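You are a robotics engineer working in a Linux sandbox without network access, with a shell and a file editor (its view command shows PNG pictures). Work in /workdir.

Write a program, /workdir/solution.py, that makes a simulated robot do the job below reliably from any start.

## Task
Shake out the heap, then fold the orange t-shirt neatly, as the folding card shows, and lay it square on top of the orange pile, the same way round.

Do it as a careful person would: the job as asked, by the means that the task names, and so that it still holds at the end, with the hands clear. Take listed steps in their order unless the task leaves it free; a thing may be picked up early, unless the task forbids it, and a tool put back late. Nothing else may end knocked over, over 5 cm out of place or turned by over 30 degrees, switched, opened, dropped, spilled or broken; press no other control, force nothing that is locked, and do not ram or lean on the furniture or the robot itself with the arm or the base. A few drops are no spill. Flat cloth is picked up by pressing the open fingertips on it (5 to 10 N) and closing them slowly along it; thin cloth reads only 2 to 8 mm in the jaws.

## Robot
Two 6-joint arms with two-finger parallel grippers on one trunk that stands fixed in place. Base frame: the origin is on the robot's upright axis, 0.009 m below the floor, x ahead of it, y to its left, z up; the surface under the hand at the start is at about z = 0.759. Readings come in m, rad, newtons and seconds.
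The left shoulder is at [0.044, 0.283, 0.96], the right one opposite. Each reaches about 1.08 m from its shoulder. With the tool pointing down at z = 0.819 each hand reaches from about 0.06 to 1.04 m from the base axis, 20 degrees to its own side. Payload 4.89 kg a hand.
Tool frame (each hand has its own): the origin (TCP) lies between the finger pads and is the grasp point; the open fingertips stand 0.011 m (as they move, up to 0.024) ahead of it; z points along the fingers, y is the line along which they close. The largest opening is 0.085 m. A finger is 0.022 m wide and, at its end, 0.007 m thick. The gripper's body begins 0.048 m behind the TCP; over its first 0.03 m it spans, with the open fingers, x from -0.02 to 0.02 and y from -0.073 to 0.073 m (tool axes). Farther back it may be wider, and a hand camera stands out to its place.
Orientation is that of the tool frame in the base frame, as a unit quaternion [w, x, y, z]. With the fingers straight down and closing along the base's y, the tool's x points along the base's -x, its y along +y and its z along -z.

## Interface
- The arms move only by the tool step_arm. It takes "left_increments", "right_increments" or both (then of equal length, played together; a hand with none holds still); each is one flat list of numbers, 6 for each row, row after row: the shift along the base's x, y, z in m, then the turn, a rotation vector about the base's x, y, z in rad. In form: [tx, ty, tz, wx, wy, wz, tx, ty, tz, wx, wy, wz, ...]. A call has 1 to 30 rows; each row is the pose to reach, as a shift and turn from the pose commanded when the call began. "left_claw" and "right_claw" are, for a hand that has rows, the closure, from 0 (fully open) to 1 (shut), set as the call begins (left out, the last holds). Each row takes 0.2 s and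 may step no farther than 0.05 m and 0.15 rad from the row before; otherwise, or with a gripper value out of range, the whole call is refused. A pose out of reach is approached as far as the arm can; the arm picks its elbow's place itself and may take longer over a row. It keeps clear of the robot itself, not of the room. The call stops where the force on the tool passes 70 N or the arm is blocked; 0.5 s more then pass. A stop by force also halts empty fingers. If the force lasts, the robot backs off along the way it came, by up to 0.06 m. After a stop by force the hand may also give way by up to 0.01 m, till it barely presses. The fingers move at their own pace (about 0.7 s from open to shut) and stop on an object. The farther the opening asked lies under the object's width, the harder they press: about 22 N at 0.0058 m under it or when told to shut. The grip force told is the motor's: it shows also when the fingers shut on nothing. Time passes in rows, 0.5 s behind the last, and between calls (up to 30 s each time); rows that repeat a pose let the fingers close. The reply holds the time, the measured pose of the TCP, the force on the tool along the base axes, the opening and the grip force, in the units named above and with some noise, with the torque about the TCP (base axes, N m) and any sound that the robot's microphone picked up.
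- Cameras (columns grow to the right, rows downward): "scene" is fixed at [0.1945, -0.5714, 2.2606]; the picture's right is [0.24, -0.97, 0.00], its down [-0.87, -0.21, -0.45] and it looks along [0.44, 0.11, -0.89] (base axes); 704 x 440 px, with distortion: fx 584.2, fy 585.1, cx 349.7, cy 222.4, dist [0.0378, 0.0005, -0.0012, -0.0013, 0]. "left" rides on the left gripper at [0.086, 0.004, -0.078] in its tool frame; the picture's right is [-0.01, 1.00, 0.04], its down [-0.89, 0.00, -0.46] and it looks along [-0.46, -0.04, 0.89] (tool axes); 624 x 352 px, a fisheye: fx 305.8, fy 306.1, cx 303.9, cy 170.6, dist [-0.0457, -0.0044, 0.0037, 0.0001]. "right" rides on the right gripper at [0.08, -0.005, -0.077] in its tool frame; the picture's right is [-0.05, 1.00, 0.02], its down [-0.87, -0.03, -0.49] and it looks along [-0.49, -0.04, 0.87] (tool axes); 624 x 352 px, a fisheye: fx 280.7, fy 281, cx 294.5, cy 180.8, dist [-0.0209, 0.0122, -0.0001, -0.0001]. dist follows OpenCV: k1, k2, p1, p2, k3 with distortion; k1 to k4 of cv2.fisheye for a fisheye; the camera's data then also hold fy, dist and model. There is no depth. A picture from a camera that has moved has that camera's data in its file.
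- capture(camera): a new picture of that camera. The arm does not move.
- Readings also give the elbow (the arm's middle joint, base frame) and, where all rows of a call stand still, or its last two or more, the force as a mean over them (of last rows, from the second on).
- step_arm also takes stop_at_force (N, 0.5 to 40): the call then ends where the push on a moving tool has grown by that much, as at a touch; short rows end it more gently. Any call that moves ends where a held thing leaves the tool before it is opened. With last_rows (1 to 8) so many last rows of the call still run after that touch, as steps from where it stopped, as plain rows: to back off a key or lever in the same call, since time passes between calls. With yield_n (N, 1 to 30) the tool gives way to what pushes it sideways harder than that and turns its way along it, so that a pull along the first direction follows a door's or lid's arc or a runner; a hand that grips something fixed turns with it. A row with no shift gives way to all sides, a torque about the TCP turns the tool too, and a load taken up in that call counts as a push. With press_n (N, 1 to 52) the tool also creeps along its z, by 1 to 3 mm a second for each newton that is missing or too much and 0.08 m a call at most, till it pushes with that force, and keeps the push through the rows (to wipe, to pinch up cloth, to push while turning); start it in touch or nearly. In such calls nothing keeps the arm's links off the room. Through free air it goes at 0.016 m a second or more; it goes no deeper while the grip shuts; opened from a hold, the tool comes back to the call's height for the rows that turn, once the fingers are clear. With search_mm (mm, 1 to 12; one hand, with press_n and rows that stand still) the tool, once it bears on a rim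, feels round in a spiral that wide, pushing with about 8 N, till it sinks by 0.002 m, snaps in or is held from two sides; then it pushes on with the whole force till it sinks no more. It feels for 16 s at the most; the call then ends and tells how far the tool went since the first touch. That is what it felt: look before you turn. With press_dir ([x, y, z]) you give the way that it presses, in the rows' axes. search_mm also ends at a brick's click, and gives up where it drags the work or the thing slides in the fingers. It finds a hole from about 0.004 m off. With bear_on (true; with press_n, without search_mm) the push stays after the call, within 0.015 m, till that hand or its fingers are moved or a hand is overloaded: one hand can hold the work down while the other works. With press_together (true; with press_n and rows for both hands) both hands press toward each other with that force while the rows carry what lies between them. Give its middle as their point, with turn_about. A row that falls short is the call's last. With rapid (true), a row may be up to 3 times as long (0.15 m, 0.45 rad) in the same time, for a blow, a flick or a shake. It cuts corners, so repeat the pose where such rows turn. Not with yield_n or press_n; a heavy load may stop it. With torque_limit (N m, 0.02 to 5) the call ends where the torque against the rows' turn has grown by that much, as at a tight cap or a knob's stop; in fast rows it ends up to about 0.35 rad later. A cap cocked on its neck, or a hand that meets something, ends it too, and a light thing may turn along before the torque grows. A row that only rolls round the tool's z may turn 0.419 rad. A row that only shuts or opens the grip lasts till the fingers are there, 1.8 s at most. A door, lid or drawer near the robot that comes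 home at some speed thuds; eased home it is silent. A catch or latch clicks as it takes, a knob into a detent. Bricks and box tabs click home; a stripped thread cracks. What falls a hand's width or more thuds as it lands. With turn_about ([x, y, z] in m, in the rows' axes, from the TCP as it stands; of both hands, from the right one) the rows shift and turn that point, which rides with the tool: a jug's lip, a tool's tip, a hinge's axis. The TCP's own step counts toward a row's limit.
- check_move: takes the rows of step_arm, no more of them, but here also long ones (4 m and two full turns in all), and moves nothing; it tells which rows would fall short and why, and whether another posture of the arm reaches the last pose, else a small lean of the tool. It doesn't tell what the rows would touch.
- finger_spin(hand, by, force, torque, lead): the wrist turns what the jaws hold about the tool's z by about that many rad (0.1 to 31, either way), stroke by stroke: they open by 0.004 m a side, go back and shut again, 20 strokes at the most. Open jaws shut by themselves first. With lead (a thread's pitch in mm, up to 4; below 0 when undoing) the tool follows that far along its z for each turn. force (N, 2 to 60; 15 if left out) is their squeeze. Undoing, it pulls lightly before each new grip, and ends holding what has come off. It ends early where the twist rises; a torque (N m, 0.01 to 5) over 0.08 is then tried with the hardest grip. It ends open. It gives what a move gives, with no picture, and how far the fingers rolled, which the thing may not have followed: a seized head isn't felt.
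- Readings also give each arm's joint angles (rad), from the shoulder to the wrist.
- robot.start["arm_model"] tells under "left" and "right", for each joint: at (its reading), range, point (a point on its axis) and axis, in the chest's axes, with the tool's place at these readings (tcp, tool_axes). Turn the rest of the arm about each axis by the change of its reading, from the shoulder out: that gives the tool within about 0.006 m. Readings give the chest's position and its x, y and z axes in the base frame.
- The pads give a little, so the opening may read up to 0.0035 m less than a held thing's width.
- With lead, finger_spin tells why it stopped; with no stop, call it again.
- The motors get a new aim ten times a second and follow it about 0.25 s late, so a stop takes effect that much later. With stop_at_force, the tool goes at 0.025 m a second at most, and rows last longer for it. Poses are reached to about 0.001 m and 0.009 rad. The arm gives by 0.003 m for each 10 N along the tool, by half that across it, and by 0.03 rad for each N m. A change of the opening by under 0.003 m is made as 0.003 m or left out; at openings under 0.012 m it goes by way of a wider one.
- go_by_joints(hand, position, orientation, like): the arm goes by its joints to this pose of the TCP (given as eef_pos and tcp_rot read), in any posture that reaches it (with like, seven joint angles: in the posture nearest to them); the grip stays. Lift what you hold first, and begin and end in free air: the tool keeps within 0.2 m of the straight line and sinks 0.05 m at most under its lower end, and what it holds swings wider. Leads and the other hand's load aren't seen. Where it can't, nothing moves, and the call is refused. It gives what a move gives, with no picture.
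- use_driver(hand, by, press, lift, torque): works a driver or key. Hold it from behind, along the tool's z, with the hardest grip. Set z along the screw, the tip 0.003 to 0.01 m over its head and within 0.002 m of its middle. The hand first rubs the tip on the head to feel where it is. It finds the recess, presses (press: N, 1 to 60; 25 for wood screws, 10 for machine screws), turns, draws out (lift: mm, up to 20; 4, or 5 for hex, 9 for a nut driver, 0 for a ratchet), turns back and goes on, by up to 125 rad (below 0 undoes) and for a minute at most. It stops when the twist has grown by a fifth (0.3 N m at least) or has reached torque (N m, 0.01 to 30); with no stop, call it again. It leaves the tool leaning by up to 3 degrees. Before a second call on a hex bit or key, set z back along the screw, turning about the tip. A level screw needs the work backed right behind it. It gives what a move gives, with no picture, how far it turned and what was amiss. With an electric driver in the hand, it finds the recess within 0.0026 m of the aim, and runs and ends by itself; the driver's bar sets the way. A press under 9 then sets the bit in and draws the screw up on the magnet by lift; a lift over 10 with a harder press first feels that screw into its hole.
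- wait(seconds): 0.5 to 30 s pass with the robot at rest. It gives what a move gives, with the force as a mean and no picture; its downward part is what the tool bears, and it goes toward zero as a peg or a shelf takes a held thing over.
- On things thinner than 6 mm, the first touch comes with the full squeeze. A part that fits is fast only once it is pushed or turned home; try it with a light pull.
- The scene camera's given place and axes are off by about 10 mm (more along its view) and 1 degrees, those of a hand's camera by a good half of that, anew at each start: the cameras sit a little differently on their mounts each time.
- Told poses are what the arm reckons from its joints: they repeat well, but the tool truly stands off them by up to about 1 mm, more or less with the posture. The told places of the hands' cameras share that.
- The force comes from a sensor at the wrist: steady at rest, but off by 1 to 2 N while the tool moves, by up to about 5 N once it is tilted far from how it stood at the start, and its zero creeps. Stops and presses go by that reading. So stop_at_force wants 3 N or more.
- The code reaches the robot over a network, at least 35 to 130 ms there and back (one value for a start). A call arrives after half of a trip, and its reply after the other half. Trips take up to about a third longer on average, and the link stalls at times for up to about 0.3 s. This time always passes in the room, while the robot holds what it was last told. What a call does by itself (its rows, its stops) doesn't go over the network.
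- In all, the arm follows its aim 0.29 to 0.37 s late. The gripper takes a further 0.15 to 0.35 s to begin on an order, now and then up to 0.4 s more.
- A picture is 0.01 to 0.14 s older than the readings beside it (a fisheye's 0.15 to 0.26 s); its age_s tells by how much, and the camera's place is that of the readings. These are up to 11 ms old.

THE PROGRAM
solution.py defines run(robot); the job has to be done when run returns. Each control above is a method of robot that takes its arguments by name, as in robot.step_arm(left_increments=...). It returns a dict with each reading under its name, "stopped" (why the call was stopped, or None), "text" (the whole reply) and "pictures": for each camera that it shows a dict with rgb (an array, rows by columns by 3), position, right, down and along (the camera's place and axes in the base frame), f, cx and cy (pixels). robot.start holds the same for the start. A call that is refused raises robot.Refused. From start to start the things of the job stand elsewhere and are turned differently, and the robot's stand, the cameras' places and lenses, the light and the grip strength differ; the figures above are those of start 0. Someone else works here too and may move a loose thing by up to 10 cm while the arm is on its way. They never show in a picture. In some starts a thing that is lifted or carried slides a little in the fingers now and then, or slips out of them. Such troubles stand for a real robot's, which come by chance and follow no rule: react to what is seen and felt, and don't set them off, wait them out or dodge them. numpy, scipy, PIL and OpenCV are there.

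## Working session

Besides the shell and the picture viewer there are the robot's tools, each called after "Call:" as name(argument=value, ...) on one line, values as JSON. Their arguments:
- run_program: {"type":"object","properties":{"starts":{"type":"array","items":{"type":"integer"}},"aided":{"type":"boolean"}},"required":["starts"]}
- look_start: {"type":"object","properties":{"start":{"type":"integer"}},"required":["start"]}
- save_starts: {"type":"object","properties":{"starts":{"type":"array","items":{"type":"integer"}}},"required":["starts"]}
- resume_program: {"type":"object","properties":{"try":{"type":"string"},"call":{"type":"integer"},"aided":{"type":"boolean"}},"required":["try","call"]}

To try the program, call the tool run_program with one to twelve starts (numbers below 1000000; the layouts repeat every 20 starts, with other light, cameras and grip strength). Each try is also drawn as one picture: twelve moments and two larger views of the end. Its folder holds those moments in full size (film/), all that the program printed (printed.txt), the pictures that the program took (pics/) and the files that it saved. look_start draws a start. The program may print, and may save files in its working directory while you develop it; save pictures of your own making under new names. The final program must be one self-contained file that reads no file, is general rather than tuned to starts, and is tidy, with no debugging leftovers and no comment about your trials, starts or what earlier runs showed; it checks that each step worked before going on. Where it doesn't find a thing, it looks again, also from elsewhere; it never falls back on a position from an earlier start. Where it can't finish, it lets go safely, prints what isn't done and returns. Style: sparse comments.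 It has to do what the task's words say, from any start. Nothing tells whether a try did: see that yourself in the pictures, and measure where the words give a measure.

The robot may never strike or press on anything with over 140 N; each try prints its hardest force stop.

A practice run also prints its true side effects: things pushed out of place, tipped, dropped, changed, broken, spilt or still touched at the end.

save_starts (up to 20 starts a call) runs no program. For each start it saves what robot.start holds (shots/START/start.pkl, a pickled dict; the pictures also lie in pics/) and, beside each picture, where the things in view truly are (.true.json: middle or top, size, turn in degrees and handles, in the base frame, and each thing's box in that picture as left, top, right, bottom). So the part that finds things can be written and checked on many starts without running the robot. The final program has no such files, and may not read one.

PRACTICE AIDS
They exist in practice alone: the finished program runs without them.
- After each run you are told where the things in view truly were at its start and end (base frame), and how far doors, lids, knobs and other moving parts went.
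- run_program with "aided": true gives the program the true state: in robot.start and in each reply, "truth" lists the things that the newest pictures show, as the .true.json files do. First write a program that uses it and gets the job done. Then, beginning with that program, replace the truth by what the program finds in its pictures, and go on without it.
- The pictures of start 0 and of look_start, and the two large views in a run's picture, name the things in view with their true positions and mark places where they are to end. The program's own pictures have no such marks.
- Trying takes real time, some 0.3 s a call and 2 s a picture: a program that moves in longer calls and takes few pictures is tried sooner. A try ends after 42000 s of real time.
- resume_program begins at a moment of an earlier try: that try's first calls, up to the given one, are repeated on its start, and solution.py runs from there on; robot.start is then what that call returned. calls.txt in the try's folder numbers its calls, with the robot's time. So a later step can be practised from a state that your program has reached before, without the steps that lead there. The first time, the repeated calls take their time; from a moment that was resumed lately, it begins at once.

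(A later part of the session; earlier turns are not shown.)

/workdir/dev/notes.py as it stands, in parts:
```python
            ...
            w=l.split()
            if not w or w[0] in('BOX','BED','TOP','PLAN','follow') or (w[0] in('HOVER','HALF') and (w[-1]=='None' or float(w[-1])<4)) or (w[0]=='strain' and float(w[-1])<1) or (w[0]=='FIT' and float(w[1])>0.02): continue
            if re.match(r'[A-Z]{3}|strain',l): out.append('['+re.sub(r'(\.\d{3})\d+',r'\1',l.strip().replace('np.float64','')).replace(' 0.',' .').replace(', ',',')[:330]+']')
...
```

Call:
run_program(starts=[66,69,70,71,72,79,82,74,78,67,75,76], aided=true)

```text
start 66: the program ran to its end; ended at 360 s after 196 calls; force stops 0; side effects: none; picture: runs/021_start66/film.png
truly, at the start (base frame, m): orange t-shirt middle [0.809, -0.059, 0.774], its own corners (two of the hem, then the upper outer ends) [[0.888, -0.048, 0.743], [0.816, -0.062, 0.743], [0.753, 0.036, 0.743], [0.869, -0.131, 0.743]], the middle of its top edge [0.724, -0.042, 0.747], 21% lying open; light switch rocker middle [1.027, -0.056, 1.185], turned to 7.0 degrees (shut -7.0, open 7.0)
truly, at the end (base frame, m): orange t-shirt middle [0.429, -0.619, 0.793], its own corners (two of the hem, then the upper outer ends) [[0.498, -0.579, 0.8], [0.519, -0.644, 0.789], [0.463, -0.557, 0.791], [0.474, -0.676, 0.803]], the middle of its top edge [0.548, -0.609, 0.784], 26% lying open; folded orange t-shirt middle [0.441, -0.621, 0.77]; folded orange t-shirt middle [0.441, -0.622, 0.751]
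truly, parts that move: light switch rocker turns from -7 (shut) to 7 (open) degrees: 7 at the start, 7 to 7 on the way, 7 at the end; door lever turns from 0 (shut) to 40 (open) degrees: -0 at the start, -0 to -0 on the way, -0 at the end
Done: the t-shirt lies folded on the orange pile.

start 69: the program ran to its end; ended at 346 s after 215 calls; force stops 0; side effects: none; picture: runs/021_start69/film.png
truly, at the start (base frame, m): orange t-shirt middle [0.713, 0.055, 0.789], its own corners (two of the hem, then the upper outer ends) [[0.789, 0.033, 0.759], [0.718, 0.049, 0.759], [0.699, 0.164, 0.759], [0.739, -0.036, 0.759]], the middle of its top edge [0.642, 0.104, 0.763], 21% lying open; folded orange t-shirt middle [0.477, -0.478, 0.787]; folded orange t-shirt middle [0.477, -0.478, 0.767]; door lever middle [0.999, 0.488, 1.028], turned to -0.0 degrees (shut 0.0, open 40.0)
truly, at the end (base frame, m): orange t-shirt middle [0.468, -0.482, 0.806], its own corners (two of the hem, then the upper outer ends) [[0.546, -0.418, 0.806], [0.584, -0.492, 0.803], [0.475, -0.43, 0.805], [0.522, -0.513, 0.813]], the middle of its top edge [0.57, -0.439, 0.8], 26% lying open; folded orange t-shirt middle [0.475, -0.474, 0.785]; folded orange t-shirt middle [0.475, -0.475, 0.766]
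truly, parts that move: door lever turns from 0 (shut) to 40 (open) degrees: -0 at the start, -0 to -0 on the way, -0 at the end; light switch rocker turns from -7 (shut) to 7 (open) degrees: 7 at the start, 7 to 7 on the way, 7 at the end
Done: the t-shirt lies folded on the orange pile.

start 70: the program ran to its end; ended at 336 s after 199 calls; force stops 0; side effects: none; picture: runs/021_start70/film.png
truly, at the start (base frame, m): orange t-shirt middle [0.773, -0.133, 0.787], its own corners (two of the hem, then the upper outer ends) [[0.849, -0.158, 0.757], [0.778, -0.139, 0.757], [0.765, -0.023, 0.757], [0.795, -0.224, 0.757]], the middle of its top edge [0.704, -0.08, 0.761], 21% lying open; door lever middle [1.078, 0.258, 1.026], turned to -0.0 degrees (shut 0.0, open 40.0)
truly, at the end (base frame, m): orange t-shirt middle [0.494, -0.633, 0.807], its own corners (two of the hem, then the upper outer ends) [[0.563, -0.627, 0.805], [0.534, -0.718, 0.805], [0.539, -0.621, 0.803], [0.51, -0.696, 0.822]], the middle of its top edge [0.609, -0.683, 0.797], 29% lying open; folded orange t-shirt middle [0.5, -0.638, 0.783]; folded orange t-shirt middle [0.501, -0.64, 0.765]
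truly, parts that move: door lever turns from 0 (shut) to 40 (open) degrees: -0 at the start, -0 to -0 on the way, -0 at the end; light switch rocker turns from -7 (shut) to 7 (open) degrees: 7 at the start, 7 to 7 on the way, 7 at the end
Done: the t-shirt lies folded on the orange pile.

start 71: the program ran to its end; ended at 346 s after 194 calls; force stops 0; side effects: none; picture: runs/021_start71/film.png
truly, at the start (base frame, m): orange t-shirt middle [0.749, -0.07, 0.781], its own corners (two of the hem, then the upper outer ends) [[0.824, -0.044, 0.75], [0.757, -0.072, 0.75], [0.675, 0.011, 0.75], [0.823, -0.129, 0.75]], the middle of its top edge [0.663, -0.072, 0.754], 20% lying open; light switch rocker middle [1.05, -0.114, 1.192], turned to 7.0 degrees (shut -7.0, open 7.0); folded orange t-shirt middle [0.531, -0.609, 0.779]; folded orange t-shirt middle [0.531, -0.609, 0.759]
truly, at the end (base frame, m): orange t-shirt middle [0.515, -0.597, 0.799], its own corners (two of the hem, then the upper outer ends) [[0.584, -0.561, 0.803], [0.585, -0.66, 0.798], [0.557, -0.558, 0.798], [0.552, -0.66, 0.812]], the middle of its top edge [0.636, -0.608, 0.791], 27% lying open; folded orange t-shirt middle [0.521, -0.602, 0.777]; folded orange t-shirt middle [0.521, -0.603, 0.758]
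truly, parts that move: light switch rocker turns from -7 (shut) to 7 (open) degrees: 7 at the start, 7 to 7 on the way, 7 at the end; door lever turns from 0 (shut) to 40 (open) degrees: -0 at the start, -0 to -0 on the way, -0 at the end
Done: the t-shirt lies folded on the orange pile.

start 72: the program ran to its end; ended at 334 s after 190 calls; force stops 0; side effects: none; picture: runs/021_start72/film.png
truly, at the start (base frame, m): orange t-shirt middle [0.706, 0.205, 0.784], its own corners (two of the hem, then the upper outer ends) [[0.783, 0.186, 0.754], [0.712, 0.2, 0.754], [0.689, 0.314, 0.754], [0.735, 0.116, 0.754]], the middle of its top edge [0.633, 0.252, 0.758], 20% lying open; folded orange t-shirt middle [0.456, -0.358, 0.783]; folded orange t-shirt middle [0.456, -0.358, 0.763]
truly, at the end (base frame, m): orange t-shirt middle [0.443, -0.343, 0.805], its own corners (two of the hem, then the upper outer ends) [[0.546, -0.343, 0.801], [0.477, -0.397, 0.809], [0.488, -0.332, 0.801], [0.443, -0.421, 0.814]], the middle of its top edge [0.547, -0.412, 0.795], 28% lying open; folded orange t-shirt middle [0.452, -0.349, 0.781]; folded orange t-shirt middle [0.452, -0.35, 0.762]; red drape middle [0.426, -0.63, 0.771], its own corners [[0.393, -0.616, 0.753], [0.351, -0.687, 0.77], [0.503, -0.684, 0.753], [0.443, -0.54, 0.753]], 28% lying open
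truly, parts that move: light switch rocker turns from -7 (shut) to 7 (open) degrees: 7 at the start, 7 to 7 on the way, 7 at the end; door lever turns from 0 (shut) to 40 (open) degrees: -0 at the start, -0 to -0 on the way, -0 at the end
Done: the t-shirt lies folded on the orange pile.

start 79: the program ran to its end; ended at 236 s after 135 calls; force stops 0; side effects: none; picture: runs/021_start79/film.png
truly, at the start (base frame, m): orange t-shirt middle [0.73, 0.12, 0.788], its own corners (two of the hem, then the upper outer ends) [[0.81, 0.117, 0.758], [0.737, 0.116, 0.758], [0.691, 0.223, 0.758], [0.777, 0.038, 0.758]], the middle of its top edge [0.649, 0.151, 0.762], 21% lying open; door lever middle [1.035, 0.448, 1.027], turned to -0.0 degrees (shut 0.0, open 40.0)
truly, at the end (base frame, m): orange t-shirt middle [0.533, -0.064, 0.761], its own corners (two of the hem, then the upper outer ends) [[0.432, -0.314, 0.765], [0.262, -0.045, 0.767], [0.493, 0.185, 0.767], [0.751, -0.205, 0.764]], the middle of its top edge [0.697, 0.041, 0.763], 96% lying open; folded orange t-shirt middle [0.425, -0.53, 0.787]; folded orange t-shirt middle [0.425, -0.53, 0.767]
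truly, parts that move: door lever turns from 0 (shut) to 40 (open) degrees: -0 at the start, -0 to -0 on the way, -0 at the end; light switch rocker turns from -7 (shut) to 7 (open) degrees: 7 at the start, 7 to 7 on the way, 7 at the end
Not done: the t-shirt slipped or the way was blocked. The t-shirt is not on the pile.

start 82: the program ran to its end; ended at 343 s after 198 calls; force stops 0; side effects: none; picture: runs/021_start82/film.png
truly, at the start (base frame, m): orange t-shirt middle [0.776, -0.144, 0.781], its own corners (two of the hem, then the upper outer ends) [[0.855, -0.15, 0.751], [0.782, -0.148, 0.75], [0.74, -0.039, 0.75], [0.82, -0.227, 0.75]], the middle of its top edge [0.696, -0.11, 0.754], 21% lying open; door lever middle [1.039, 0.271, 1.02], turned to -0.0 degrees (shut 0.0, open 40.0); folded orange t-shirt middle [0.554, -0.668, 0.779]; folded orange t-shirt middle [0.554, -0.668, 0.759]
truly, at the end (base frame, m): orange t-shirt middle [0.545, -0.651, 0.802], its own corners (two of the hem, then the upper outer ends) [[0.661, -0.654, 0.795], [0.576, -0.748, 0.795], [0.598, -0.654, 0.8], [0.569, -0.714, 0.816]], the middle of its top edge [0.631, -0.726, 0.791], 28% lying open; folded orange t-shirt middle [0.551, -0.658, 0.777]; folded orange t-shirt middle [0.552, -0.66, 0.758]
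truly, parts that move: door lever turns from 0 (shut) to 40 (open) degrees: -0 at the start, -0 to -0 on the way, -0 at the end; light switch rocker turns from -7 (shut) to 7 (open) degrees: 7 at the start, 7 to 7 on the way, 7 at the end
Done: the t-shirt lies folded on the orange pile.

start 74: the program ran to its end; ended at 360 s after 211 calls; force stops 0; side effects: none; picture: runs/021_start74/film.png
truly, at the start (base frame, m): orange t-shirt middle [0.783, -0.22, 0.779], its own corners (two of the hem, then the upper outer ends) [[0.861, -0.23, 0.749], [0.789, -0.225, 0.749], [0.751, -0.115, 0.749], [0.823, -0.306, 0.749]], the middle of its top edge [0.704, -0.184, 0.753], 20% lying open
truly, at the end (base frame, m): orange t-shirt middle [0.508, -0.834, 0.795], its own corners (two of the hem, then the upper outer ends) [[0.556, -0.749, 0.797], [0.612, -0.814, 0.796], [0.517, -0.785, 0.801], [0.573, -0.86, 0.806]], the middle of its top edge [0.601, -0.759, 0.79], 28% lying open; folded orange t-shirt middle [0.492, -0.804, 0.769]; folded orange t-shirt middle [0.545, -0.855, 0.757]
truly, parts that move: light switch rocker turns from -7 (shut) to 7 (open) degrees: 7 at the start, 7 to 7 on the way, 7 at the end; door lever turns from 0 (shut) to 40 (open) degrees: -0 at the start, -0 to -0 on the way, -0 at the end
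Done: the t-shirt lies folded on the orange pile.

start 78: the program crashed; ended at 436 s after 249 calls; force stops 0; side effects: none; picture: runs/021_start78/film.png
truly, at the start (base frame, m): orange t-shirt middle [0.864, -0.203, 0.786], its own corners (two of the hem, then the upper outer ends) [[0.934, -0.165, 0.756], [0.872, -0.204, 0.756], [0.777, -0.135, 0.756], [0.946, -0.249, 0.756]], the middle of its top edge [0.779, -0.219, 0.76], 21% lying open
truly, at the end (base frame, m): orange t-shirt middle [0.452, -0.285, 0.764], its own corners (two of the hem, then the upper outer ends) [[0.473, -0.101, 0.756], [0.618, -0.204, 0.758], [0.397, -0.484, 0.764], [0.59, -0.222, 0.768]], the middle of its top edge [0.458, -0.443, 0.763], 45% lying open; light switch rocker middle [1.078, -0.236, 1.198], turned to 7.0 degrees (shut -7.0, open 7.0)
truly, parts that move: light switch rocker turns from -7 (shut) to 7 (open) degrees: 7 at the start, 7 to 7 on the way, 7 at the end; door lever turns from 0 (shut) to 40 (open) degrees: -0 at the start, -0 to -0 on the way, -0 at the end
Traceback (most recent call last):
  File "solution.py", line 1573, in run
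    job.work()
    ~~~~~~~~^^
  File "solution.py", line 1545, in work
    self.fold_up()
    ~~~~~~~~~~~~^^
  File "solution.py", line 1500, in fold_up
    fit = self.spread_out()
  File "solution.py", line 1373, in spread_out
    overtime(self)
    ~~~~~~~~^^^^^^
  File "solution.py", line 984, in overtime
    raise RuntimeError('overtime')
RuntimeError: overtime

start 67: the program ran to its end; ended at 360 s after 200 calls; force stops 0; side effects: none; picture: runs/021_start67/film.png
truly, at the start (base frame, m): orange t-shirt middle [0.863, -0.165, 0.772], its own corners (two of the hem, then the upper outer ends) [[0.939, -0.19, 0.741], [0.869, -0.171, 0.741], [0.855, -0.055, 0.741], [0.885, -0.257, 0.741]], the middle of its top edge [0.794, -0.112, 0.745], 20% lying open
truly, at the end (base frame, m): orange t-shirt middle [0.569, -0.693, 0.79], its own corners (two of the hem, then the upper outer ends) [[0.618, -0.635, 0.789], [0.661, -0.7, 0.785], [0.592, -0.64, 0.793], [0.622, -0.714, 0.802]], the middle of its top edge [0.675, -0.64, 0.782], 28% lying open; folded orange t-shirt middle [0.576, -0.692, 0.768]; folded orange t-shirt middle [0.577, -0.693, 0.749]
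truly, parts that move: light switch rocker turns from -7 (shut) to 7 (open) degrees: 7 at the start, 7 to 7 on the way, 7 at the end; door lever turns from 0 (shut) to 40 (open) degrees: -0 at the start, -0 to -0 on the way, -0 at the end
Done: the t-shirt lies folded on the orange pile.

start 75: the program ran to its end; ended at 366 s after 200 calls; force stops 0; side effects: none; picture: runs/021_start75/film.png
truly, at the start (base frame, m): orange t-shirt middle [0.811, 0.252, 0.783], its own corners (two of the hem, then the upper outer ends) [[0.877, 0.296, 0.753], [0.819, 0.253, 0.752], [0.719, 0.312, 0.752], [0.897, 0.214, 0.752]], the middle of its top edge [0.728, 0.229, 0.756], 20% lying open; folded orange t-shirt middle [0.601, -0.381, 0.781]
truly, at the end (base frame, m): orange t-shirt middle [0.59, -0.378, 0.802], its own corners (two of the hem, then the upper outer ends) [[0.656, -0.326, 0.806], [0.663, -0.389, 0.801], [0.616, -0.333, 0.804], [0.657, -0.415, 0.819]], the middle of its top edge [0.702, -0.354, 0.793], 27% lying open; folded orange t-shirt middle [0.6, -0.376, 0.779]; folded orange t-shirt middle [0.6, -0.376, 0.76]; red drape middle [0.497, -0.632, 0.77], its own corners [[0.463, -0.621, 0.752], [0.426, -0.695, 0.768], [0.577, -0.681, 0.752], [0.508, -0.542, 0.752]], 28% lying open
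truly, parts that move: light switch rocker turns from -7 (shut) to 7 (open) degrees: 7 at the start, 7 to 7 on the way, 7 at the end; door lever turns from 0 (shut) to 40 (open) degrees: -0 at the start, -0 to -0 on the way, -0 at the end
Done: the t-shirt lies folded on the orange pile.

start 76: the program ran to its end; ended at 355 s after 199 calls; force stops 0; side effects: none; picture: runs/021_start76/film.png
truly, at the start (base frame, m): orange t-shirt middle [0.807, 0.24, 0.788], its own corners (two of the hem, then the upper outer ends) [[0.878, 0.275, 0.758], [0.815, 0.239, 0.758], [0.723, 0.311, 0.758], [0.888, 0.191, 0.758]], the middle of its top edge [0.721, 0.228, 0.762], 20% lying open; door lever middle [1.006, 0.616, 1.027], turned to -0.0 degrees (shut 0.0, open 40.0)
truly, at the end (base frame, m): orange t-shirt middle [0.55, -0.384, 0.807], its own corners (two of the hem, then the upper outer ends) [[0.625, -0.33, 0.81], [0.645, -0.39, 0.804], [0.576, -0.329, 0.802], [0.614, -0.416, 0.817]], the middle of its top edge [0.656, -0.337, 0.799], 28% lying open; folded orange t-shirt middle [0.56, -0.378, 0.784]; folded orange t-shirt middle [0.562, -0.379, 0.766]; red drape middle [0.469, -0.636, 0.775], its own corners [[0.435, -0.623, 0.757], [0.396, -0.696, 0.774], [0.548, -0.687, 0.757], [0.483, -0.545, 0.757]], 28% lying open
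truly, parts that move: door lever turns from 0 (shut) to 40 (open) degrees: -0 at the start, -0 to -0 on the way, -0 at the end; light switch rocker turns from -7 (shut) to 7 (open) degrees: 7 at the start, 7 to 7 on the way, 7 at the end
Done: the t-shirt lies folded on the orange pile.
```

```bash
cd /workdir/dev; sed -i "s/or (w\[0\]=='strain' and float(w\[-1\])<1)/or (w[0]=='strain' and float(w[-1])<1) or (w[0]=='FIT' and float(w[1])>0.02)/" notes.py; python3 notes.py $(ls ../runs | tail -12) | sed "s#\[{.*}\]##"
```

```text
021_start66 real 4270 v03:0.0296 (2.2/3.0) spread 0.488(2.2/2.2) v05:0.1018p2348 (2.2/3.0) spread 0.310(2.2/3.0) [SWEEP 1 .522 .0] v07:0.1456 [FIT .005 .435 .496] v08:0.1453 (3.0/3.0) v10:0.107 (2.2/3.0) v12:0.0722 [STRIP [0.429 .168] .006 1.004] (3.3/3.3) [PACKET [0.208 .17 ] .007 1.010] [PACKET [0.207 .169] .007 1.016] (7.8/7.0) [OVER [ 4.  .  7. 12.] [0.228 .18 ] print .926 [7. 6.]] [VERDICT [-106,-78] [-106,88] [118,-53] [98,86] neck [107,-1] top 33 seen [-4,3]] [PUSH [ 19. 191.] -0.16 [0.227 .173]] [PUSH [-2.  5.] -0.04 [0.228 .174]]

021_start67 real 4386 v04:0.0298 (2.8/3.6) spread 0.469(2.4/3.6) v06:0.0973p1576 (2.8/2.8) spread 0.316(2.8/2.8) [SWEEP 1 .56 .0] v08:0.1465 [FIT .006 .440 .480] v09:0.1457 (3.2/3.2) v11:0.1084 (2.8/3.2) v13:0.0743 [STRIP [0.433 .17 ] .006 1.009] (3.2/3.6) [PACKET [0.207 .173] .007 1.006] [PACKET [0.206 .173] .006 1.001] [strain 1.388] (7.6/7.6) [OVER [ 4.  2. 10. 22.] [0.228 .185] print .951 [8. 7.]] [VERDICT [-107,-78] [-107,90] [90,-85] [94,101] neck [111,2] top 33 seen [-3,3]] [PUSH [-34. 194.] -0.32 [0.229 .179]] [PUSH [-6.  6.] -0.05 [0.231 .181]]

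021_start69 real 4212 v04:0.0311 (3.7/2.5) spread 0.432(3.1/1.9) v06:0.0988p1264 (2.5/2.8) spread 0.305(2.5/2.8) [SWEEP 1 .520 .0] v08:0.1466 [FIT .005 .438 .483] v09:0.147 (2.5/2.5) v11:0.108 (1.5/1.9) v13:0.0726 [STRIP [0.433 .167] .005 1.004] (1.9/2.5) [PACKET [0.214 .169] .003 1.009] [PACKET [0.215 .171] .003 1.004] (5.6/5.6) [OVER [8. 4. 3. 6.] [0.223 .182] print .977 [-6.  2.]] [VERDICT [-106,-87] [-109,73] [90,-80] [92,83] neck [99,-5] top 37 seen [-4,1]] [PUSH [ 29. 165.] .07 [0.222 .176]] [PUSH [26. 11.] .15 [0.225 .18 ]] [PUSH [-3. -2.] .05 [0.221 .179]]

021_start70 real 4118 v04:0.0295 (2.3/2.0) spread 0.448(2.3/2.0) v06:0.0986p1280 (1.6/2.0) spread 0.318(1.6/2.0) [SWEEP 1 .548 .0] v08:0.1447 [FIT .005 .438 .485] v09:0.1454 (2.3/2.3) v11:0.1092 (1.2/2.3) v13:0.0764 [STRIP [0.435 .176] .007 .996] (3.2/1.6) [PACKET [0.208 .181] .007 .998] [PACKET [0.211 .18 ] .006 .999] (5.6/4.8) [OVER [ 4.  6. 14. 17.] [0.231 .193] print .991 [12. 10.]] [VERDICT [-104,-78] [-105,95] [104,-81] [102,90] neck [116,4] top 35 seen [-1,4]] [PUSH [ 20. 167.] -0.03 [0.233 .19 ]] [PUSH [-4. 10.] -0.08 [0.236 .183]]

021_start71 real 4450 v03:0.0292 (2.8/3.1) spread 0.430(2.8/2.5) v05:0.0976p1212 (2.8/2.8) spread 0.315(2.8/2.8) [SWEEP 1 .56 .0] v07:0.1485 [FIT .006 .442 .494] v08:0.1471 (3.1/2.0) v10:0.1075 (2.0/2.5) v12:0.0713 [STRIP [0.433 .163] .008 1.008] (2.8/2.5) [PACKET [0.208 .166] .006 1.006] [PACKET [0.209 .17 ] .009 1.005] [strain 2.750] (6.4/5.6) [OVER [ 4.  1. 17. 17.] [0.231 .183] print .984 [10.  8.]] [VERDICT [-102,-77] [-105,87] [105,-70] [96,95] neck [114,7] top 32 seen [-4,2]] [PUSH [ 13. 166.] -0.0 [0.234 .177]] [PUSH [-2.  9.] -0.05 [0.233 .179]]

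021_start72 real 4110 v04:0.0327p40 (2.4/3.1) spread 0.505(2.4/3.1) v06:0.1025p2556 (2.7/2.4) spread 0.310(2.7/2.4) [SWEEP 1 .530 .0] v08:0.1461 [FIT .006 .438 .496] v09:0.1471 (2.7/3.7) v11:0.1091 (3.1/2.7) v13:0.0742 [STRIP [0.434 .169] .010 1.014] (2.4/4.1) [PACKET [0.211 .177] .007 1.010] [PACKET [0.209 .175] .007 1.007] (8.8/7.5) [OVER [ 5.  2. 15. 15.] [0.231 .189] print .969 [13.  1.]] [VERDICT [-111,-81] [-102,89] [123,-61] [109,72] neck [113,-8] top 32 seen [-4,5]] [PUSH [1. 6.] -0.03 [0.23  .186]]

021_start74 real 4215 v04:0.0286 (3.2/3.6) spread 0.428(3.2/3.2) v06:0.1007p1176 (1.6/2.4) spread 0.316(1.6/2.4) [SWEEP 1 .542 .0] v08:0.1491 [FIT .006 .439 .498] v09:0.1492 (2.8/3.6) v11:0.111 (1.6/1.6) v13:0.0771 [STRIP [0.437 .175] .007 1.006] (2.4/3.6) [PACKET [0.208 .176] .006 1.001] [PACKET [0.212 .174] .013 .994] [strain 1.207] (6.4/6.8) [OVER [ 4.  .  7. -0.] [0.227 .251] print .719 [10. -3.]] [VERDICT [-102,-121] [-102,51] [102,-121] [101,42] neck [112,-34] top 30 seen [1,-37]] [PUSH [-27. 173.] -0.36 [0.228 .233]] [PUSH [ 14. -12.] .01 [0.229 .227]]

021_start75 real 4400 v04:0.0323 [strain 2.973] v06:0.0325p32 (3.3/1.5) spread 0.435(3.3/1.5) v08:0.0986p1156 (3.0/2.2) spread 0.307(3.0/2.2) [SWEEP 1 .522 .0] v10:0.1457 [FIT .006 .437 .485] v11:0.1467 (3.0/3.0) v13:0.1071 (3.0/2.2) v15:0.0726 [STRIP [0.431 .167] .008 1.009] (2.2/3.0) [PACKET [0.211 .169] .005 1.002] [PACKET [0.211 .171] .006 1.004] (5.6/6.3) [OVER [9. 5. 5. 9.] [0.224 .178] print .913 [8. 5.]] [VERDICT [-110,-79] [-111,77] [117,-57] [99,85] neck [102,-6] top 35 seen [-4,3]] [PUSH [-1.  4.] -0.03 [0.226 .173]]

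021_start76 real 4438 v04:0.032 [strain 3.404] [HOVER v05_hover 4.3] v06:0.0324p32 (3.5/2.0) spread 0.426(3.2/1.7) v08:0.0973p1340 (2.3/3.2) spread 0.299(2.3/2.9) [SWEEP 1 .531 .0] v10:0.1455 [FIT .005 .434 .494] v11:0.1461 (3.2/2.9) v13:0.1075 (1.7/2.3) v15:0.0746 [STRIP [0.429 .173] .007 1.007] (2.3/4.1) [PACKET [0.207 .174] .006 1.006] [PACKET [0.211 .177] .005 1.002] (6.1/6.7) [OVER [ 5. 16. 11. 13.] [0.225 .184] print .998 [5. 7.]] [VERDICT [-107,-91] [-114,76] [97,-88] [85,99] neck [103,6] top 34 seen [-4,2]] [PUSH [-9. -5.] -0.08 [0.227 .181]]

021_start78 real 4983 v04:0.03 (1.9/2.4) spread 0.434(1.9/1.9) v06:0.1047p1640 (1.7/2.4) spread 0.311(1.7/2.4) [SWEEP 1 .56 .0] v08:0.1507 [FIT .006 .442 .496] v09:0.1507 (1.9/2.4) v11:0.1112 (1.9/1.9) v13:0.076 [STRIP [0.435 .173] .005 1.008] (1.9/3.1) [PACKET [0.211 .171] .006 .994] [PACKET [0.211 .171] .006 .984] (6.5/5.5) [OVER [14.  1. 12. 33.] [0.232 .184] print .929 [3. 8.]] [VERDICT [-108,-75] [-113,85] [101,-73] [83,111] neck [108,14] top 30 seen [-2,3]] [TROUBLE the t-shirt does not lie square on the pile ['work','check_stack']] (-/1.9) v25:0.0209p2176 [PUSH [-75. 178.] -0.04 [0.204 .178]] [PUSH [ 9. 19.] .17 [0.203 .177]] [PUSH [-2. -0.] -0.01 [0.21  .173]] v34:0.0208p1768 (4.8/4.3) spread 0.356(4.3/4.1) v36:0.0697p1908

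021_start79 real 3315 v03:0.0303 (2.5/2.0) spread 0.490(2.5/2.0) CARRY FAILED(2.5/2.0)['left hand out of reach, approached as far as the arm can: row 23 (row 23: the arm would meet the other arm; short by 0.007 m and 0.07 rad)'] [TROUBLE the t-shirt slipped or the way was blocked ['shake_out','put','carry']] v05:0.1016p1456 [HOVER v06_hover 7.2] (1.3/2.0) spread 0.312(1.3/2.0) [SWEEP 1 .56 .0] CARRY FAILED(1.3/2.0)['left hand out of reach, approached as far as the arm can: row 9 (row 9: the arm would meet the other arm; short by 0.008 m and 0.035 rad)'] [TROUBLE the t-shirt slipped or the way was blocked ['lay_by_hem','put','carry']] v07:0.1493 [FIT .007 .441 .499] (2.5/2.7) spread 0.313(2.5/2.7) [SWEEP 1 .56 .0] CARRY FAILED(2.5/2.7)['left hand out of reach, approached as far as the arm can: row 9 (row 9: the arm would meet the other arm; short by 0.008 m and 0.035 rad)'] [TROUBLE the t-shirt slipped or the way was blocked ['lay_by_hem','put','carry']] v09:0.1508 [FIT .007 .437 .502] (2.5/4.0) spread 0.321(2.5/4.0) [SWEEP 1 .56 .0] CARRY FAILED(2.5/4.0)['left hand out of reach, approached as far as the arm can: row 9 (row 9: the arm would meet the other arm; short by 0.008 m and 0.035 rad)'] [TROUBLE the t-shirt slipped or the way was blocked ['lay_by_hem','put','carry']] v11:0.1515 [FIT .008 .438 .507] [HOVER v12_hover 4.0] (3.2/3.2) spread 0.318(3.2/3.2) [SWEEP 1 .56 .0] CARRY FAILED(2.7/2.7)['left hand out of reach, approached as far as the arm can: row 9 (row 9: the arm would meet the other arm; short by 0.009 m and 0.052 rad)'] [TROUBLE the t-shirt slipped or the way was blocked ['lay_by_hem','put','carry']]

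021_start82 real 4175 v04:0.0287 (4.1/2.4) spread 0.430(3.6/2.0) v06:0.0987p1416 (2.4/2.4) spread 0.314(2.4/2.4) [SWEEP 1 .56 .0] v08:0.1478 [FIT .005 .438 .495] v09:0.1487 (2.0/2.4) v11:0.1108 (1.5/2.4) v13:0.0757 [STRIP [0.433 .175] .007 .996] (2.4/2.0) [PACKET [0.207 .183] .004 1.004] [PACKET [0.21  .178] .005 1.004] (5.6/5.6) [OVER [10.  8.  2. 15.] [0.221 .193] print .962 [10. -2.]] [VERDICT [-109,-86] [-104,88] [97,-82] [85,97] neck [104,-7] top 36 seen [-2,2]] [PUSH [-68. 120.] -0.2 [0.218 .194]] [PUSH [-1. 10.] .04 [0.219 .193]]
```

```bash
cd /workdir/dev && ls && wc -l cam.py mot.py see.py pile.py shape.py reach.py dbg.py work.py job.py && cat b.sh f.sh ex.sh && ls /workdir /workdir/runs | head -80
```

```text
b.sh
cam.py
dbg.py
e1.py
e2.py
e3.py
e4.py
ed.py
ex.sh
f.sh
fake.py
feas.py
job.py
job_old.py
kin.py
last.sh
layouts.pkl
lib.py
mk.sh
mklib.sh
mont.py
mot.py
notes.py
pile.py
piles.pkl
piles.py
reach.py
res.py
see.py
shape.py
show.py
st3d.py
t1.py
t10.py
t11.py
t12.py
t13.py
t2.py
t3.py
t4.py
t5.py
t6.py
t7.py
t8.py
t9.py
util.py
views.py
work.py
x1.py
x2.py
x3.py
x4.py
x5.py
x6.py
xc.py
y1.py
   44 cam.py
  248 mot.py
  171 see.py
   44 pile.py
  246 shape.py
  196 reach.py
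   55 dbg.py
  242 work.py
  336 job.py
 1582 total
cd /workdir/dev; ./mk.sh cam.py mot.py see.py pile.py shape.py reach.py dbg.py work.py job.py; sh mklib.sh
cd /workdir/dev; for a in "$@"; do python3 fake.py $a | tail -3; [ -f /tmp/fake/notes.txt ] && grep '^TROUBLE\|^Trouble\|Error\|^FLING\|^SWEEP\|^OVER\|^PUSH\|NO ROUTE' /tmp/fake/notes.txt | cut -c1-150 | head -12; done
# ex.sh file "dict(...)"
cd /workdir/dev; (cat $1; echo "P = $2") > /tmp/exp.py; python3 res.py ${RUN:-009_start21} ${LAY:-1} /tmp/exp.py
/workdir:
__pycache__
dev
pics
runs
shots
solution.py
start0

/workdir/runs:
002_start1
003_start1
004_start3
004_start4
004_start9
005_start0
005_start1
005_start12
005_start14
005_start15
005_start16
005_start18
005_start2
005_start4
005_start6
005_start7
005_start8
006_start0
006_start1
006_start12
006_start14
006_start15
006_start7
007_start0
008_start1
009_start20
009_start21
009_start23
009_start27
009_start32
009_start34
010_start21
011_start21
012_start21
013_start21
014_start21
015_start21
016_start21
017_start21
018_start22
018_start25
018_start36
018_start38
018_start47
018_start54
019_start22
019_start28
019_start35
019_start36
019_start37
019_start54
020_start40
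020_start41
020_start43
020_start44
020_start46
020_start49
020_start50
020_start51
020_start52
020_start53
020_start59
020_start62
021_start66
021_start67
021_start69
021_start70
021_start71
021_start72
021_start74
```

```bash
cd /workdir/dev && cat job.py
```

```text
class Job(Bench):
    def __init__(self, robot):
        super().__init__(robot)
        self.beds, self.shaken, self.stacked = {}, False, False

    def bed(self, way=1):
        if way not in self.beds:
            self.beds[way] = choose_bed(self.reach, way, self.pile)
            note('BED', way, self.beds[way].cost, self.beds[way].origin, heading(self.beds[way].axes[:, 0]))
        return self.beds[way]

    def held(self, bed, u, height, half, lean=0.0):
        """Both hands over the bed, with the yaws that are nearest to those they have."""
        legs = dict(zip(HANDS, bed.held(u, height, half, lean)))
        for h, s in legs.items():
            s[3] += np.pi * np.round((self.hands.at[h][3] - s[3]) / np.pi)
        return legs

    def shake(self, hands):
        H = self.hands
        low, high = H.shifted(hands, (0, 0, -0.1)), H.shifted(hands, (0, 0, 0))
        self.carry(*[low, high] * 3, high, rapid=True)
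        self.shaken = True

    def plan_lift(self, cloth, a, b, edge):
        """Legs from a pinch at two places to the hands hanging over the bed: (strain, legs)."""
        R, bed = self.reach, self.bed()
        inward = left_of(unit(b - a))
        inward = inward * np.sign((cloth.middle - a) @ inward + 1e-9)
        grips = [R.grip(cloth.edge_spot(p, inward) if edge else cloth.spot(p, inward, PINCH / 2), 0, inward) for p in (a, b)]
        options = []
        for left, right in (grips, grips[::-1]):
            turn = wrap(heading(bed.axes[:, 1]) - heading(left - right))
            ends = [np.r_[s[:3], left[3] + turn, 0, 0] for s in bed.held(0.25, 0.5, 0.14)]
            strain, legs = R.together([left, ends[0]], [right, ends[1]])
            options.append((strain + 0.1 * abs(turn), legs))
        return min(options, key=lambda o: o[0])

    def plan_turn(self, cloth):
        """The best lift by two neighbouring corners of the outline, as far apart as the hem's."""
        tips, options = cloth.tips(), []
        for a, b in zip(tips, np.roll(tips, 1, 0)):
            strain, legs = self.plan_lift(cloth, a, b, True)
            options.append((strain + 8 * abs(np.linalg.norm(a - b) - 0.31) - self.table.own(a + b)[0], strain, legs))
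        return min(options, key=lambda o: o[0])[1:]

    def lift(self, legs, cloth, edge):
        """Pinch with both hands, lift, and spread them until the cloth is taut; gives half their distance."""
        H, bed = self.hands, self.bed()
        self.pinch(legs[0], cloth, PINCH, edge, 0.003 if edge else 0.006)
        across = legs[0]["left"][:2] - legs[0]["right"][:2]
        slack = np.clip(np.linalg.norm(across) / 2 - 0.1, 0, 0.015)
        half = max(0.1, np.linalg.norm(across) / 2 - slack)
        self.carry({h: moved(legs[0][h], -SIDE[h] * slack * unit(across), 0.15) for h in HANDS},
                   {h: np.r_[s[:3], legs[1][h][3], 0, 0] for h, s in zip(HANDS, bed.held(0.25, 0.52, half))})
        self.around = bed.at(0.2, 0)
        H.move(self.held(bed, 0.25, 0.52, 0.26), stop_at_force=3)
        half = np.linalg.norm(H.at["left"][:2] - H.at["right"][:2]) / 2 - 0.006
        say(H, 'spread %.3f' % (2 * half))
        self.carry(self.held(bed, 0.25, 0.52, half))
        return half

    def shake_out(self, legs, cloth, edge):
        bed, half = self.bed(), self.lift(legs, cloth, edge)
        self.shake(HANDS)
        drop = 0.33 if half > 0.19 else 0.4
        self.put([self.held(bed, drop + 0.06, drop + 0.02, half), self.held(bed, 0.08, 0.06, half), self.held(bed, 0.02, 0.008, half, LEAN)], 0.047)

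    def lay_in_line(self, h):
        """Shake the cloth in one hand and lay it down in a line across the bed."""
        bed = self.bed()
        at = lambda v, height: {h: state(bed.at(0.17, SIDE[h] * v), self.table.z + height, -SIDE[h] * 0.1)}
        self.carry({h: moved(self.hands.at[h], z=max(0, self.table.z + 0.4 - self.hands.at[h][2]))})
        self.travel({**self.park, **at(-0.1, 0.55)})
        self.around = bed.at(0.17, 0)
        self.shake([h])
        self.put([at(-0.22, 0.45), at(0.16, 0.06), at(0.2, 0.012)], 0.047)

    def take_one(self, cloth, places, floor):
        """Pinch with one hand at the outermost of the places that it reaches well; gives the hand."""
        R, options = self.reach, []
        for tip, h in product(places, HANDS):
            closing = left_of(toward(heading(tip - cloth.middle)))
            strain, way = R.alone(h, [R.grip(cloth.spot(tip, closing, PINCH / 2), floor, closing)])
            options.append((strain - 20 * np.linalg.norm(tip - cloth.middle), h, way[0]))
        _, h, grip = min(options, key=lambda o: o[0])
        self.pinch({h: grip}, cloth, PINCH, thick=0.008)
        return h

    def lay_by_hem(self, legs, cloth):
        """Hang the t-shirt by its hem and lay it down; where the print shows, the other way round.
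        The shoulders are dragged as they land, so that the sleeves trail out flat."""
        H, T = self.hands, self.table
        half = self.lift(legs, cloth, True)
        if not self.shaken:
            self.shake(HANDS)
        for way in (1, -1):
            bed = self.bed(way)
            at = lambda u, height, lean=0.0: self.held(bed, u, height, half, lean)
            far = np.clip(bed.room - 0.11, 0.45, 0.56)
            self.carry(at(far, 0.43), at(far, 0.385), dict(at(0.25, 0.26, 0.15), step=0.04), dict(at(0.16, 0.17, 0.3), step=0.035))
            plan = Plan(bed.at(0.3, 0) - 0.32, bed.at(0.3, 0) + 0.32, 0.003)
            landed = ((plan.xy - bed.origin) @ bed.axes[:, 0] > 0.21) & (self.pile.beyond(plan.xy) > 0.06)
            lying = find_cloth(plan, [H.look(h) for h in HANDS], T.z + 0.003, T, landed)
            note('SWEEP', way, far, lying and lying.print * 1e4)
            if way < 0 or not lying or lying.print < PRINT or self.bed(-1).cost > 2.5:
                break
            self.carry(at(0.3, 0.52))
        self.put([at(0.07, 0.06, 0.3), at(0.02, 0.006, LEAN)], 0.035)
        self.around = bed.at(0.21, 0)

    def ready(self, cloth, fit, slack):
        """Whether the t-shirt lies flat and face down on a bed, short of its full size by the slack at most."""
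        bedded = any(np.linalg.norm(fit.at(0, 0) - bed.origin) < 0.08 and fit.axes[:, 0] @ bed.axes[:, 0] > 0.95 for bed in self.beds.values())
        spread = fit.length() > 0.435 - slack / 2 and fit.span("sleeve") > 0.48 - slack
        return self.shaken and bedded and spread and fit.whole() and cloth.print < PRINT

    def spread_out(self):
        """Work on the heap until the t-shirt is ready to be folded."""
        lifts, lays, slid, slack = 0, 0, False, 0.0
        for _ in range(14):
            cloth = self.view()
            fit = Fit(cloth)
            note('FIT', fit.miss, fit.length(), fit.span("sleeve"))
            overtime(self)
            if self.ready(cloth, fit, slack):
                return fit
            try:
                hem = [fit.point("hem", side) for side in (1, -1)] if fit.whole() else cloth.hem(2 * CUT["hem"][1])
                face_up = lays and cloth.print > PRINT
                strain, legs = self.plan_lift(cloth, *hem, True) if hem and lays < 2 and not face_up else (np.inf, None)
                if strain < 2.5:
                    self.lay_by_hem(legs, cloth)
                    lays, slack = lays + 1, min(0.07, slack + 0.024)
                    continue
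                strain, legs = self.plan_turn(cloth) if lifts or lays else self.plan_lift(cloth, *cloth.ends(), False)
                note('strain', strain)
                if strain > 1.2 and cloth.area < 0.045 and not slid:
                    heap = Box(cloth, 0)
                    self.slide(heap, heap.placed(self.bed().at(0.32, 0), heap.angle), 0.03)
                    self.around, slid = self.bed().at(0.32, 0), True
                elif strain < 2.5 and not face_up and (lifts == 0 or (cloth.area > 0.05 and lifts < 3)):
                    self.shake_out(legs, cloth, lifts + lays > 0)
                    lifts, lays = lifts + 1, 0
                else:
                    self.lay_in_line(self.take_one(cloth, cloth.tips(), 0))
                    lifts, lays = 0, 0
            except Missed:
                continue
        raise Trouble("the t-shirt does not lie flat")

    def fold(self, cloth, grips, line, floor, thick):
        R = self.reach
        strain, legs = R.share(*(R.flip(cloth.edge_spot(p, inward), inward, line, floor, LEAN) for p, inward in grips))
        note('strain', strain)
        if strain > 8:
            raise Trouble("the t-shirt lies out of reach")
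        self.pinch(legs[0], cloth, PINCH, True, thick)
        self.put(legs[1:], 0.02)

    def fold_side(self, fit, side):
        cloth, half = self.view(), self.home.width / 2
        v = fit.model[:, 1]
        miss = fit.follow(cloth, v > (0.02 - half if side > 0 else -1))
        note('follow', miss)
        a, b = fit.at(0.02, side * (half - 0.006)), fit.at(0.4, side * half)
        along = unit(b - a)
        inward = -side * left_of(along)
        if miss > 0.01 or (side > 0 and ((cloth.edge - a) @ inward).max() > 2 * half + 0.035):
            raise Trouble("the first side is not folded in")
        grips = [(fit.point("hem", side), inward), (fit.point("sleeve", side), turn2(side * 0.5) @ inward)]
        self.fold(cloth, grips, (a, along), 0.013 if side > 0 else 0.01, 0.003)

    def fold_hem(self, angle):
        cloth = self.view()
        strip = Box(cloth, angle)
        note('STRIP', strip.size, strip.excess, strip.fill)
        if abs(strip.width - self.home.width) > 0.024 or strip.excess > 0.025 or strip.length < 1.92 * self.home.length:
            raise Trouble("the sides are not folded in squarely")
        grips = [(strip.at(0, s * 0.05), strip.axes[:, 0]) for s in (1, -1)]
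        self.fold(cloth, grips, (strip.at(strip.length - self.home.length, 0), strip.axes[:, 1]), 0.02, 0.005)
        return self.home.placed(strip.at(strip.length - self.home.length / 2, 0), strip.angle)

    def neat(self, box):
        return np.abs(box.size - self.home.size).max() < 0.024 and box.excess < 0.016 and box.fill > 0.92

    def see_packet(self):
        self.packet = self.measure(self.packet, 0.003, 0.02, self.pile)
        self.around = self.packet.middle
        note('PACKET', self.packet.size, self.packet.excess, self.packet.fill)
        if not self.neat(self.packet):
            raise Trouble("the t-shirt is not folded neatly")

    def see_pile(self):
        self.pile = self.measure(self.pile, 0.015, self.top, self.packet)

    def stack(self):
        """Bring the packet and the pile within reach of both hands, and turn the packet over onto the pile."""
        R = self.reach
        self.see_packet()
        self.see_pile()
        station = choose_station(R, self.home, self.top)
        berth = choose_berth(R, self.packet, self.pile, station, self.top)
        note('PLAN', station.middle, station.angle, berth.middle, berth.angle)
        if not self.packet.near(berth, 0.04):
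            self.slide(self.packet, berth, 0.02)
            self.packet = berth
        if not self.pile.near(station, 0.03):
            self.slide(self.pile, station, self.top)
            self.pile = station
            self.beds.clear()
        self.see_packet()
        self.see_pile()
        strain, legs = R.turn_over(self.packet, 0, self.packet.placed(self.pile.middle, self.pile.angle), self.top)
        note('strain', strain)
        if strain > 6:
            raise Missed("both hands cannot reach the packet and the pile")
        self.pinch(legs[0], self.packet.cloth, 0.04, thick=0.001)
        self.carry(*(dict(leg, step=0.04) for leg in legs[1:4]))
        say(self.hands, 'hang')
        self.put(legs[4:], 0.03)
        self.stacked = True

    def check_stack(self):
        """See that the t-shirt lies square on the pile, with its print showing as the pile's did."""
        pile = self.pile
        box = self.measure(pile, 0.015, self.top + 0.022)
        reach = lambda cloth: (cloth.core @ np.c_[-pile.axes, pile.axes]).max(0)
        over = reach(box.cloth) - reach(pile.cloth)
        note('OVER', np.round(1000 * over), box.size, 'print', box.face.print / pile.face.print, np.round(1000 * (box.face.mark() - pile.face.mark()) @ pile.axes))
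        verdict(self)
        if over.max() > 0.025 or box.face.print < 0.6 * pile.face.print or np.linalg.norm(box.face.mark() - pile.face.mark()) > 0.035:
            raise Trouble("the t-shirt does not lie square on the pile")
        self.pile = box

    def push_home(self, other=None):
        """Push the pile back to its place in stages, never from the side of its neighbours."""
        for _ in range(6):
            way = self.home.middle - self.pile.middle
            if self.pile.near(self.home, 0.025) or unit(way) @ self.table.axes[:, 1] > 0.5:
                break
            goal = self.pile.on_arc(self.home, 1 if np.linalg.norm(way) < 0.27 else 0.55)
            try:
                self.push(self.pile, goal)
            except Missed:
                goal = self.pile
            self.pile = self.measure(goal, 0.015, self.top + 0.022 * self.stacked, other)
            self.beds.clear()
            verdict(self, self.pile.angle)

    def fold_up(self):
        fit = self.spread_out()
        for side in (-1, 1):
            again(self.fold_side, fit, side)
        self.packet = again(self.fold_hem, heading(fit.axes[:, 0]))

    def set_aside(self, h):
        """Lift the t-shirt in one hand and lower it in a heap, well away from the pile."""
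        T = self.table
        spots = T.base(list(product((0.3, 0.2, 0.4, 0.5), (-0.2, -0.35))))
        self.around = max(spots, key=lambda p: min(0.22, self.pile.beyond(p)))
        s = self.hands.at[h]
        self.carry({h: moved(s, z=T.z + 0.56 - s[2])})
        self.travel({**self.park, h: state(self.around, T.z + 0.56, s[3])})
        self.let_go()

    def recover(self):
        """Free the hands, and get the t-shirt off the pile and the pile home for a new beginning."""
        H, self.shaken = self.hands, False
        holding = [h for h in HANDS if EMPTY < H.width(h) < 0.016]
        away = not self.pile.near(self.home, 0.06)
        if len(holding) == 1:
            (self.set_aside if away else self.lay_in_line)(holding[0])
        else:
            self.let_go()
        if self.stacked:
            cloth = self.measure(self.pile, 0.015, self.top).cloth
            self.set_aside(again(self.take_one, cloth, [self.pile.at(0.6 * self.home.length, 0)], self.top + 0.01))
            self.stacked = False
        if away:
            cloth = self.view()
            beyond = self.pile.beyond(cloth.edge)
            if beyond.min() < 0.04:
                self.set_aside(again(self.take_one, cloth, [cloth.edge[beyond.argmax()]], 0))
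                cloth = self.view()
            self.packet = Box(cloth, 0)
            self.see_pile()
            self.push_home(self.packet)

    def work(self):
        self.survey()
        fault = None
        for _ in range(5):
            try:
                if fault:
                    self.recover()
                self.fold_up()
                again(self.stack)
                self.check_stack()
                fault = None
                break
            except Trouble as trouble:
                note('TROUBLE', trouble, [f.name for f in traceback.extract_tb(trouble.__traceback__)][-3:])
                fault = trouble
        if not self.stacked:
            self.recover()
        self.push_home()
        if fault or not self.pile.near(self.home, 0.05):
            raise fault or Trouble("the pile is not back in its place")


def again(step, *args):
    for _ in range(2):
        try:
            return step(*args)
        except Missed:
            note('MISSED')
            continue
    return step(*args)


def run(robot):
    job = Job(robot)
    try:
        job.work()
        final(job)
        print("Done: the t-shirt lies folded on the orange pile.")
    except (Trouble, robot.Refused) as trouble:
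        note(traceback.format_exc())
        print(f"Not done: {trouble}." + ("" if job.stacked else " The t-shirt is not on the pile."))
        with suppress(robot.Refused):
            job.let_go()
    with suppress(Trouble, robot.Refused):
        job.travel(job.park)
```

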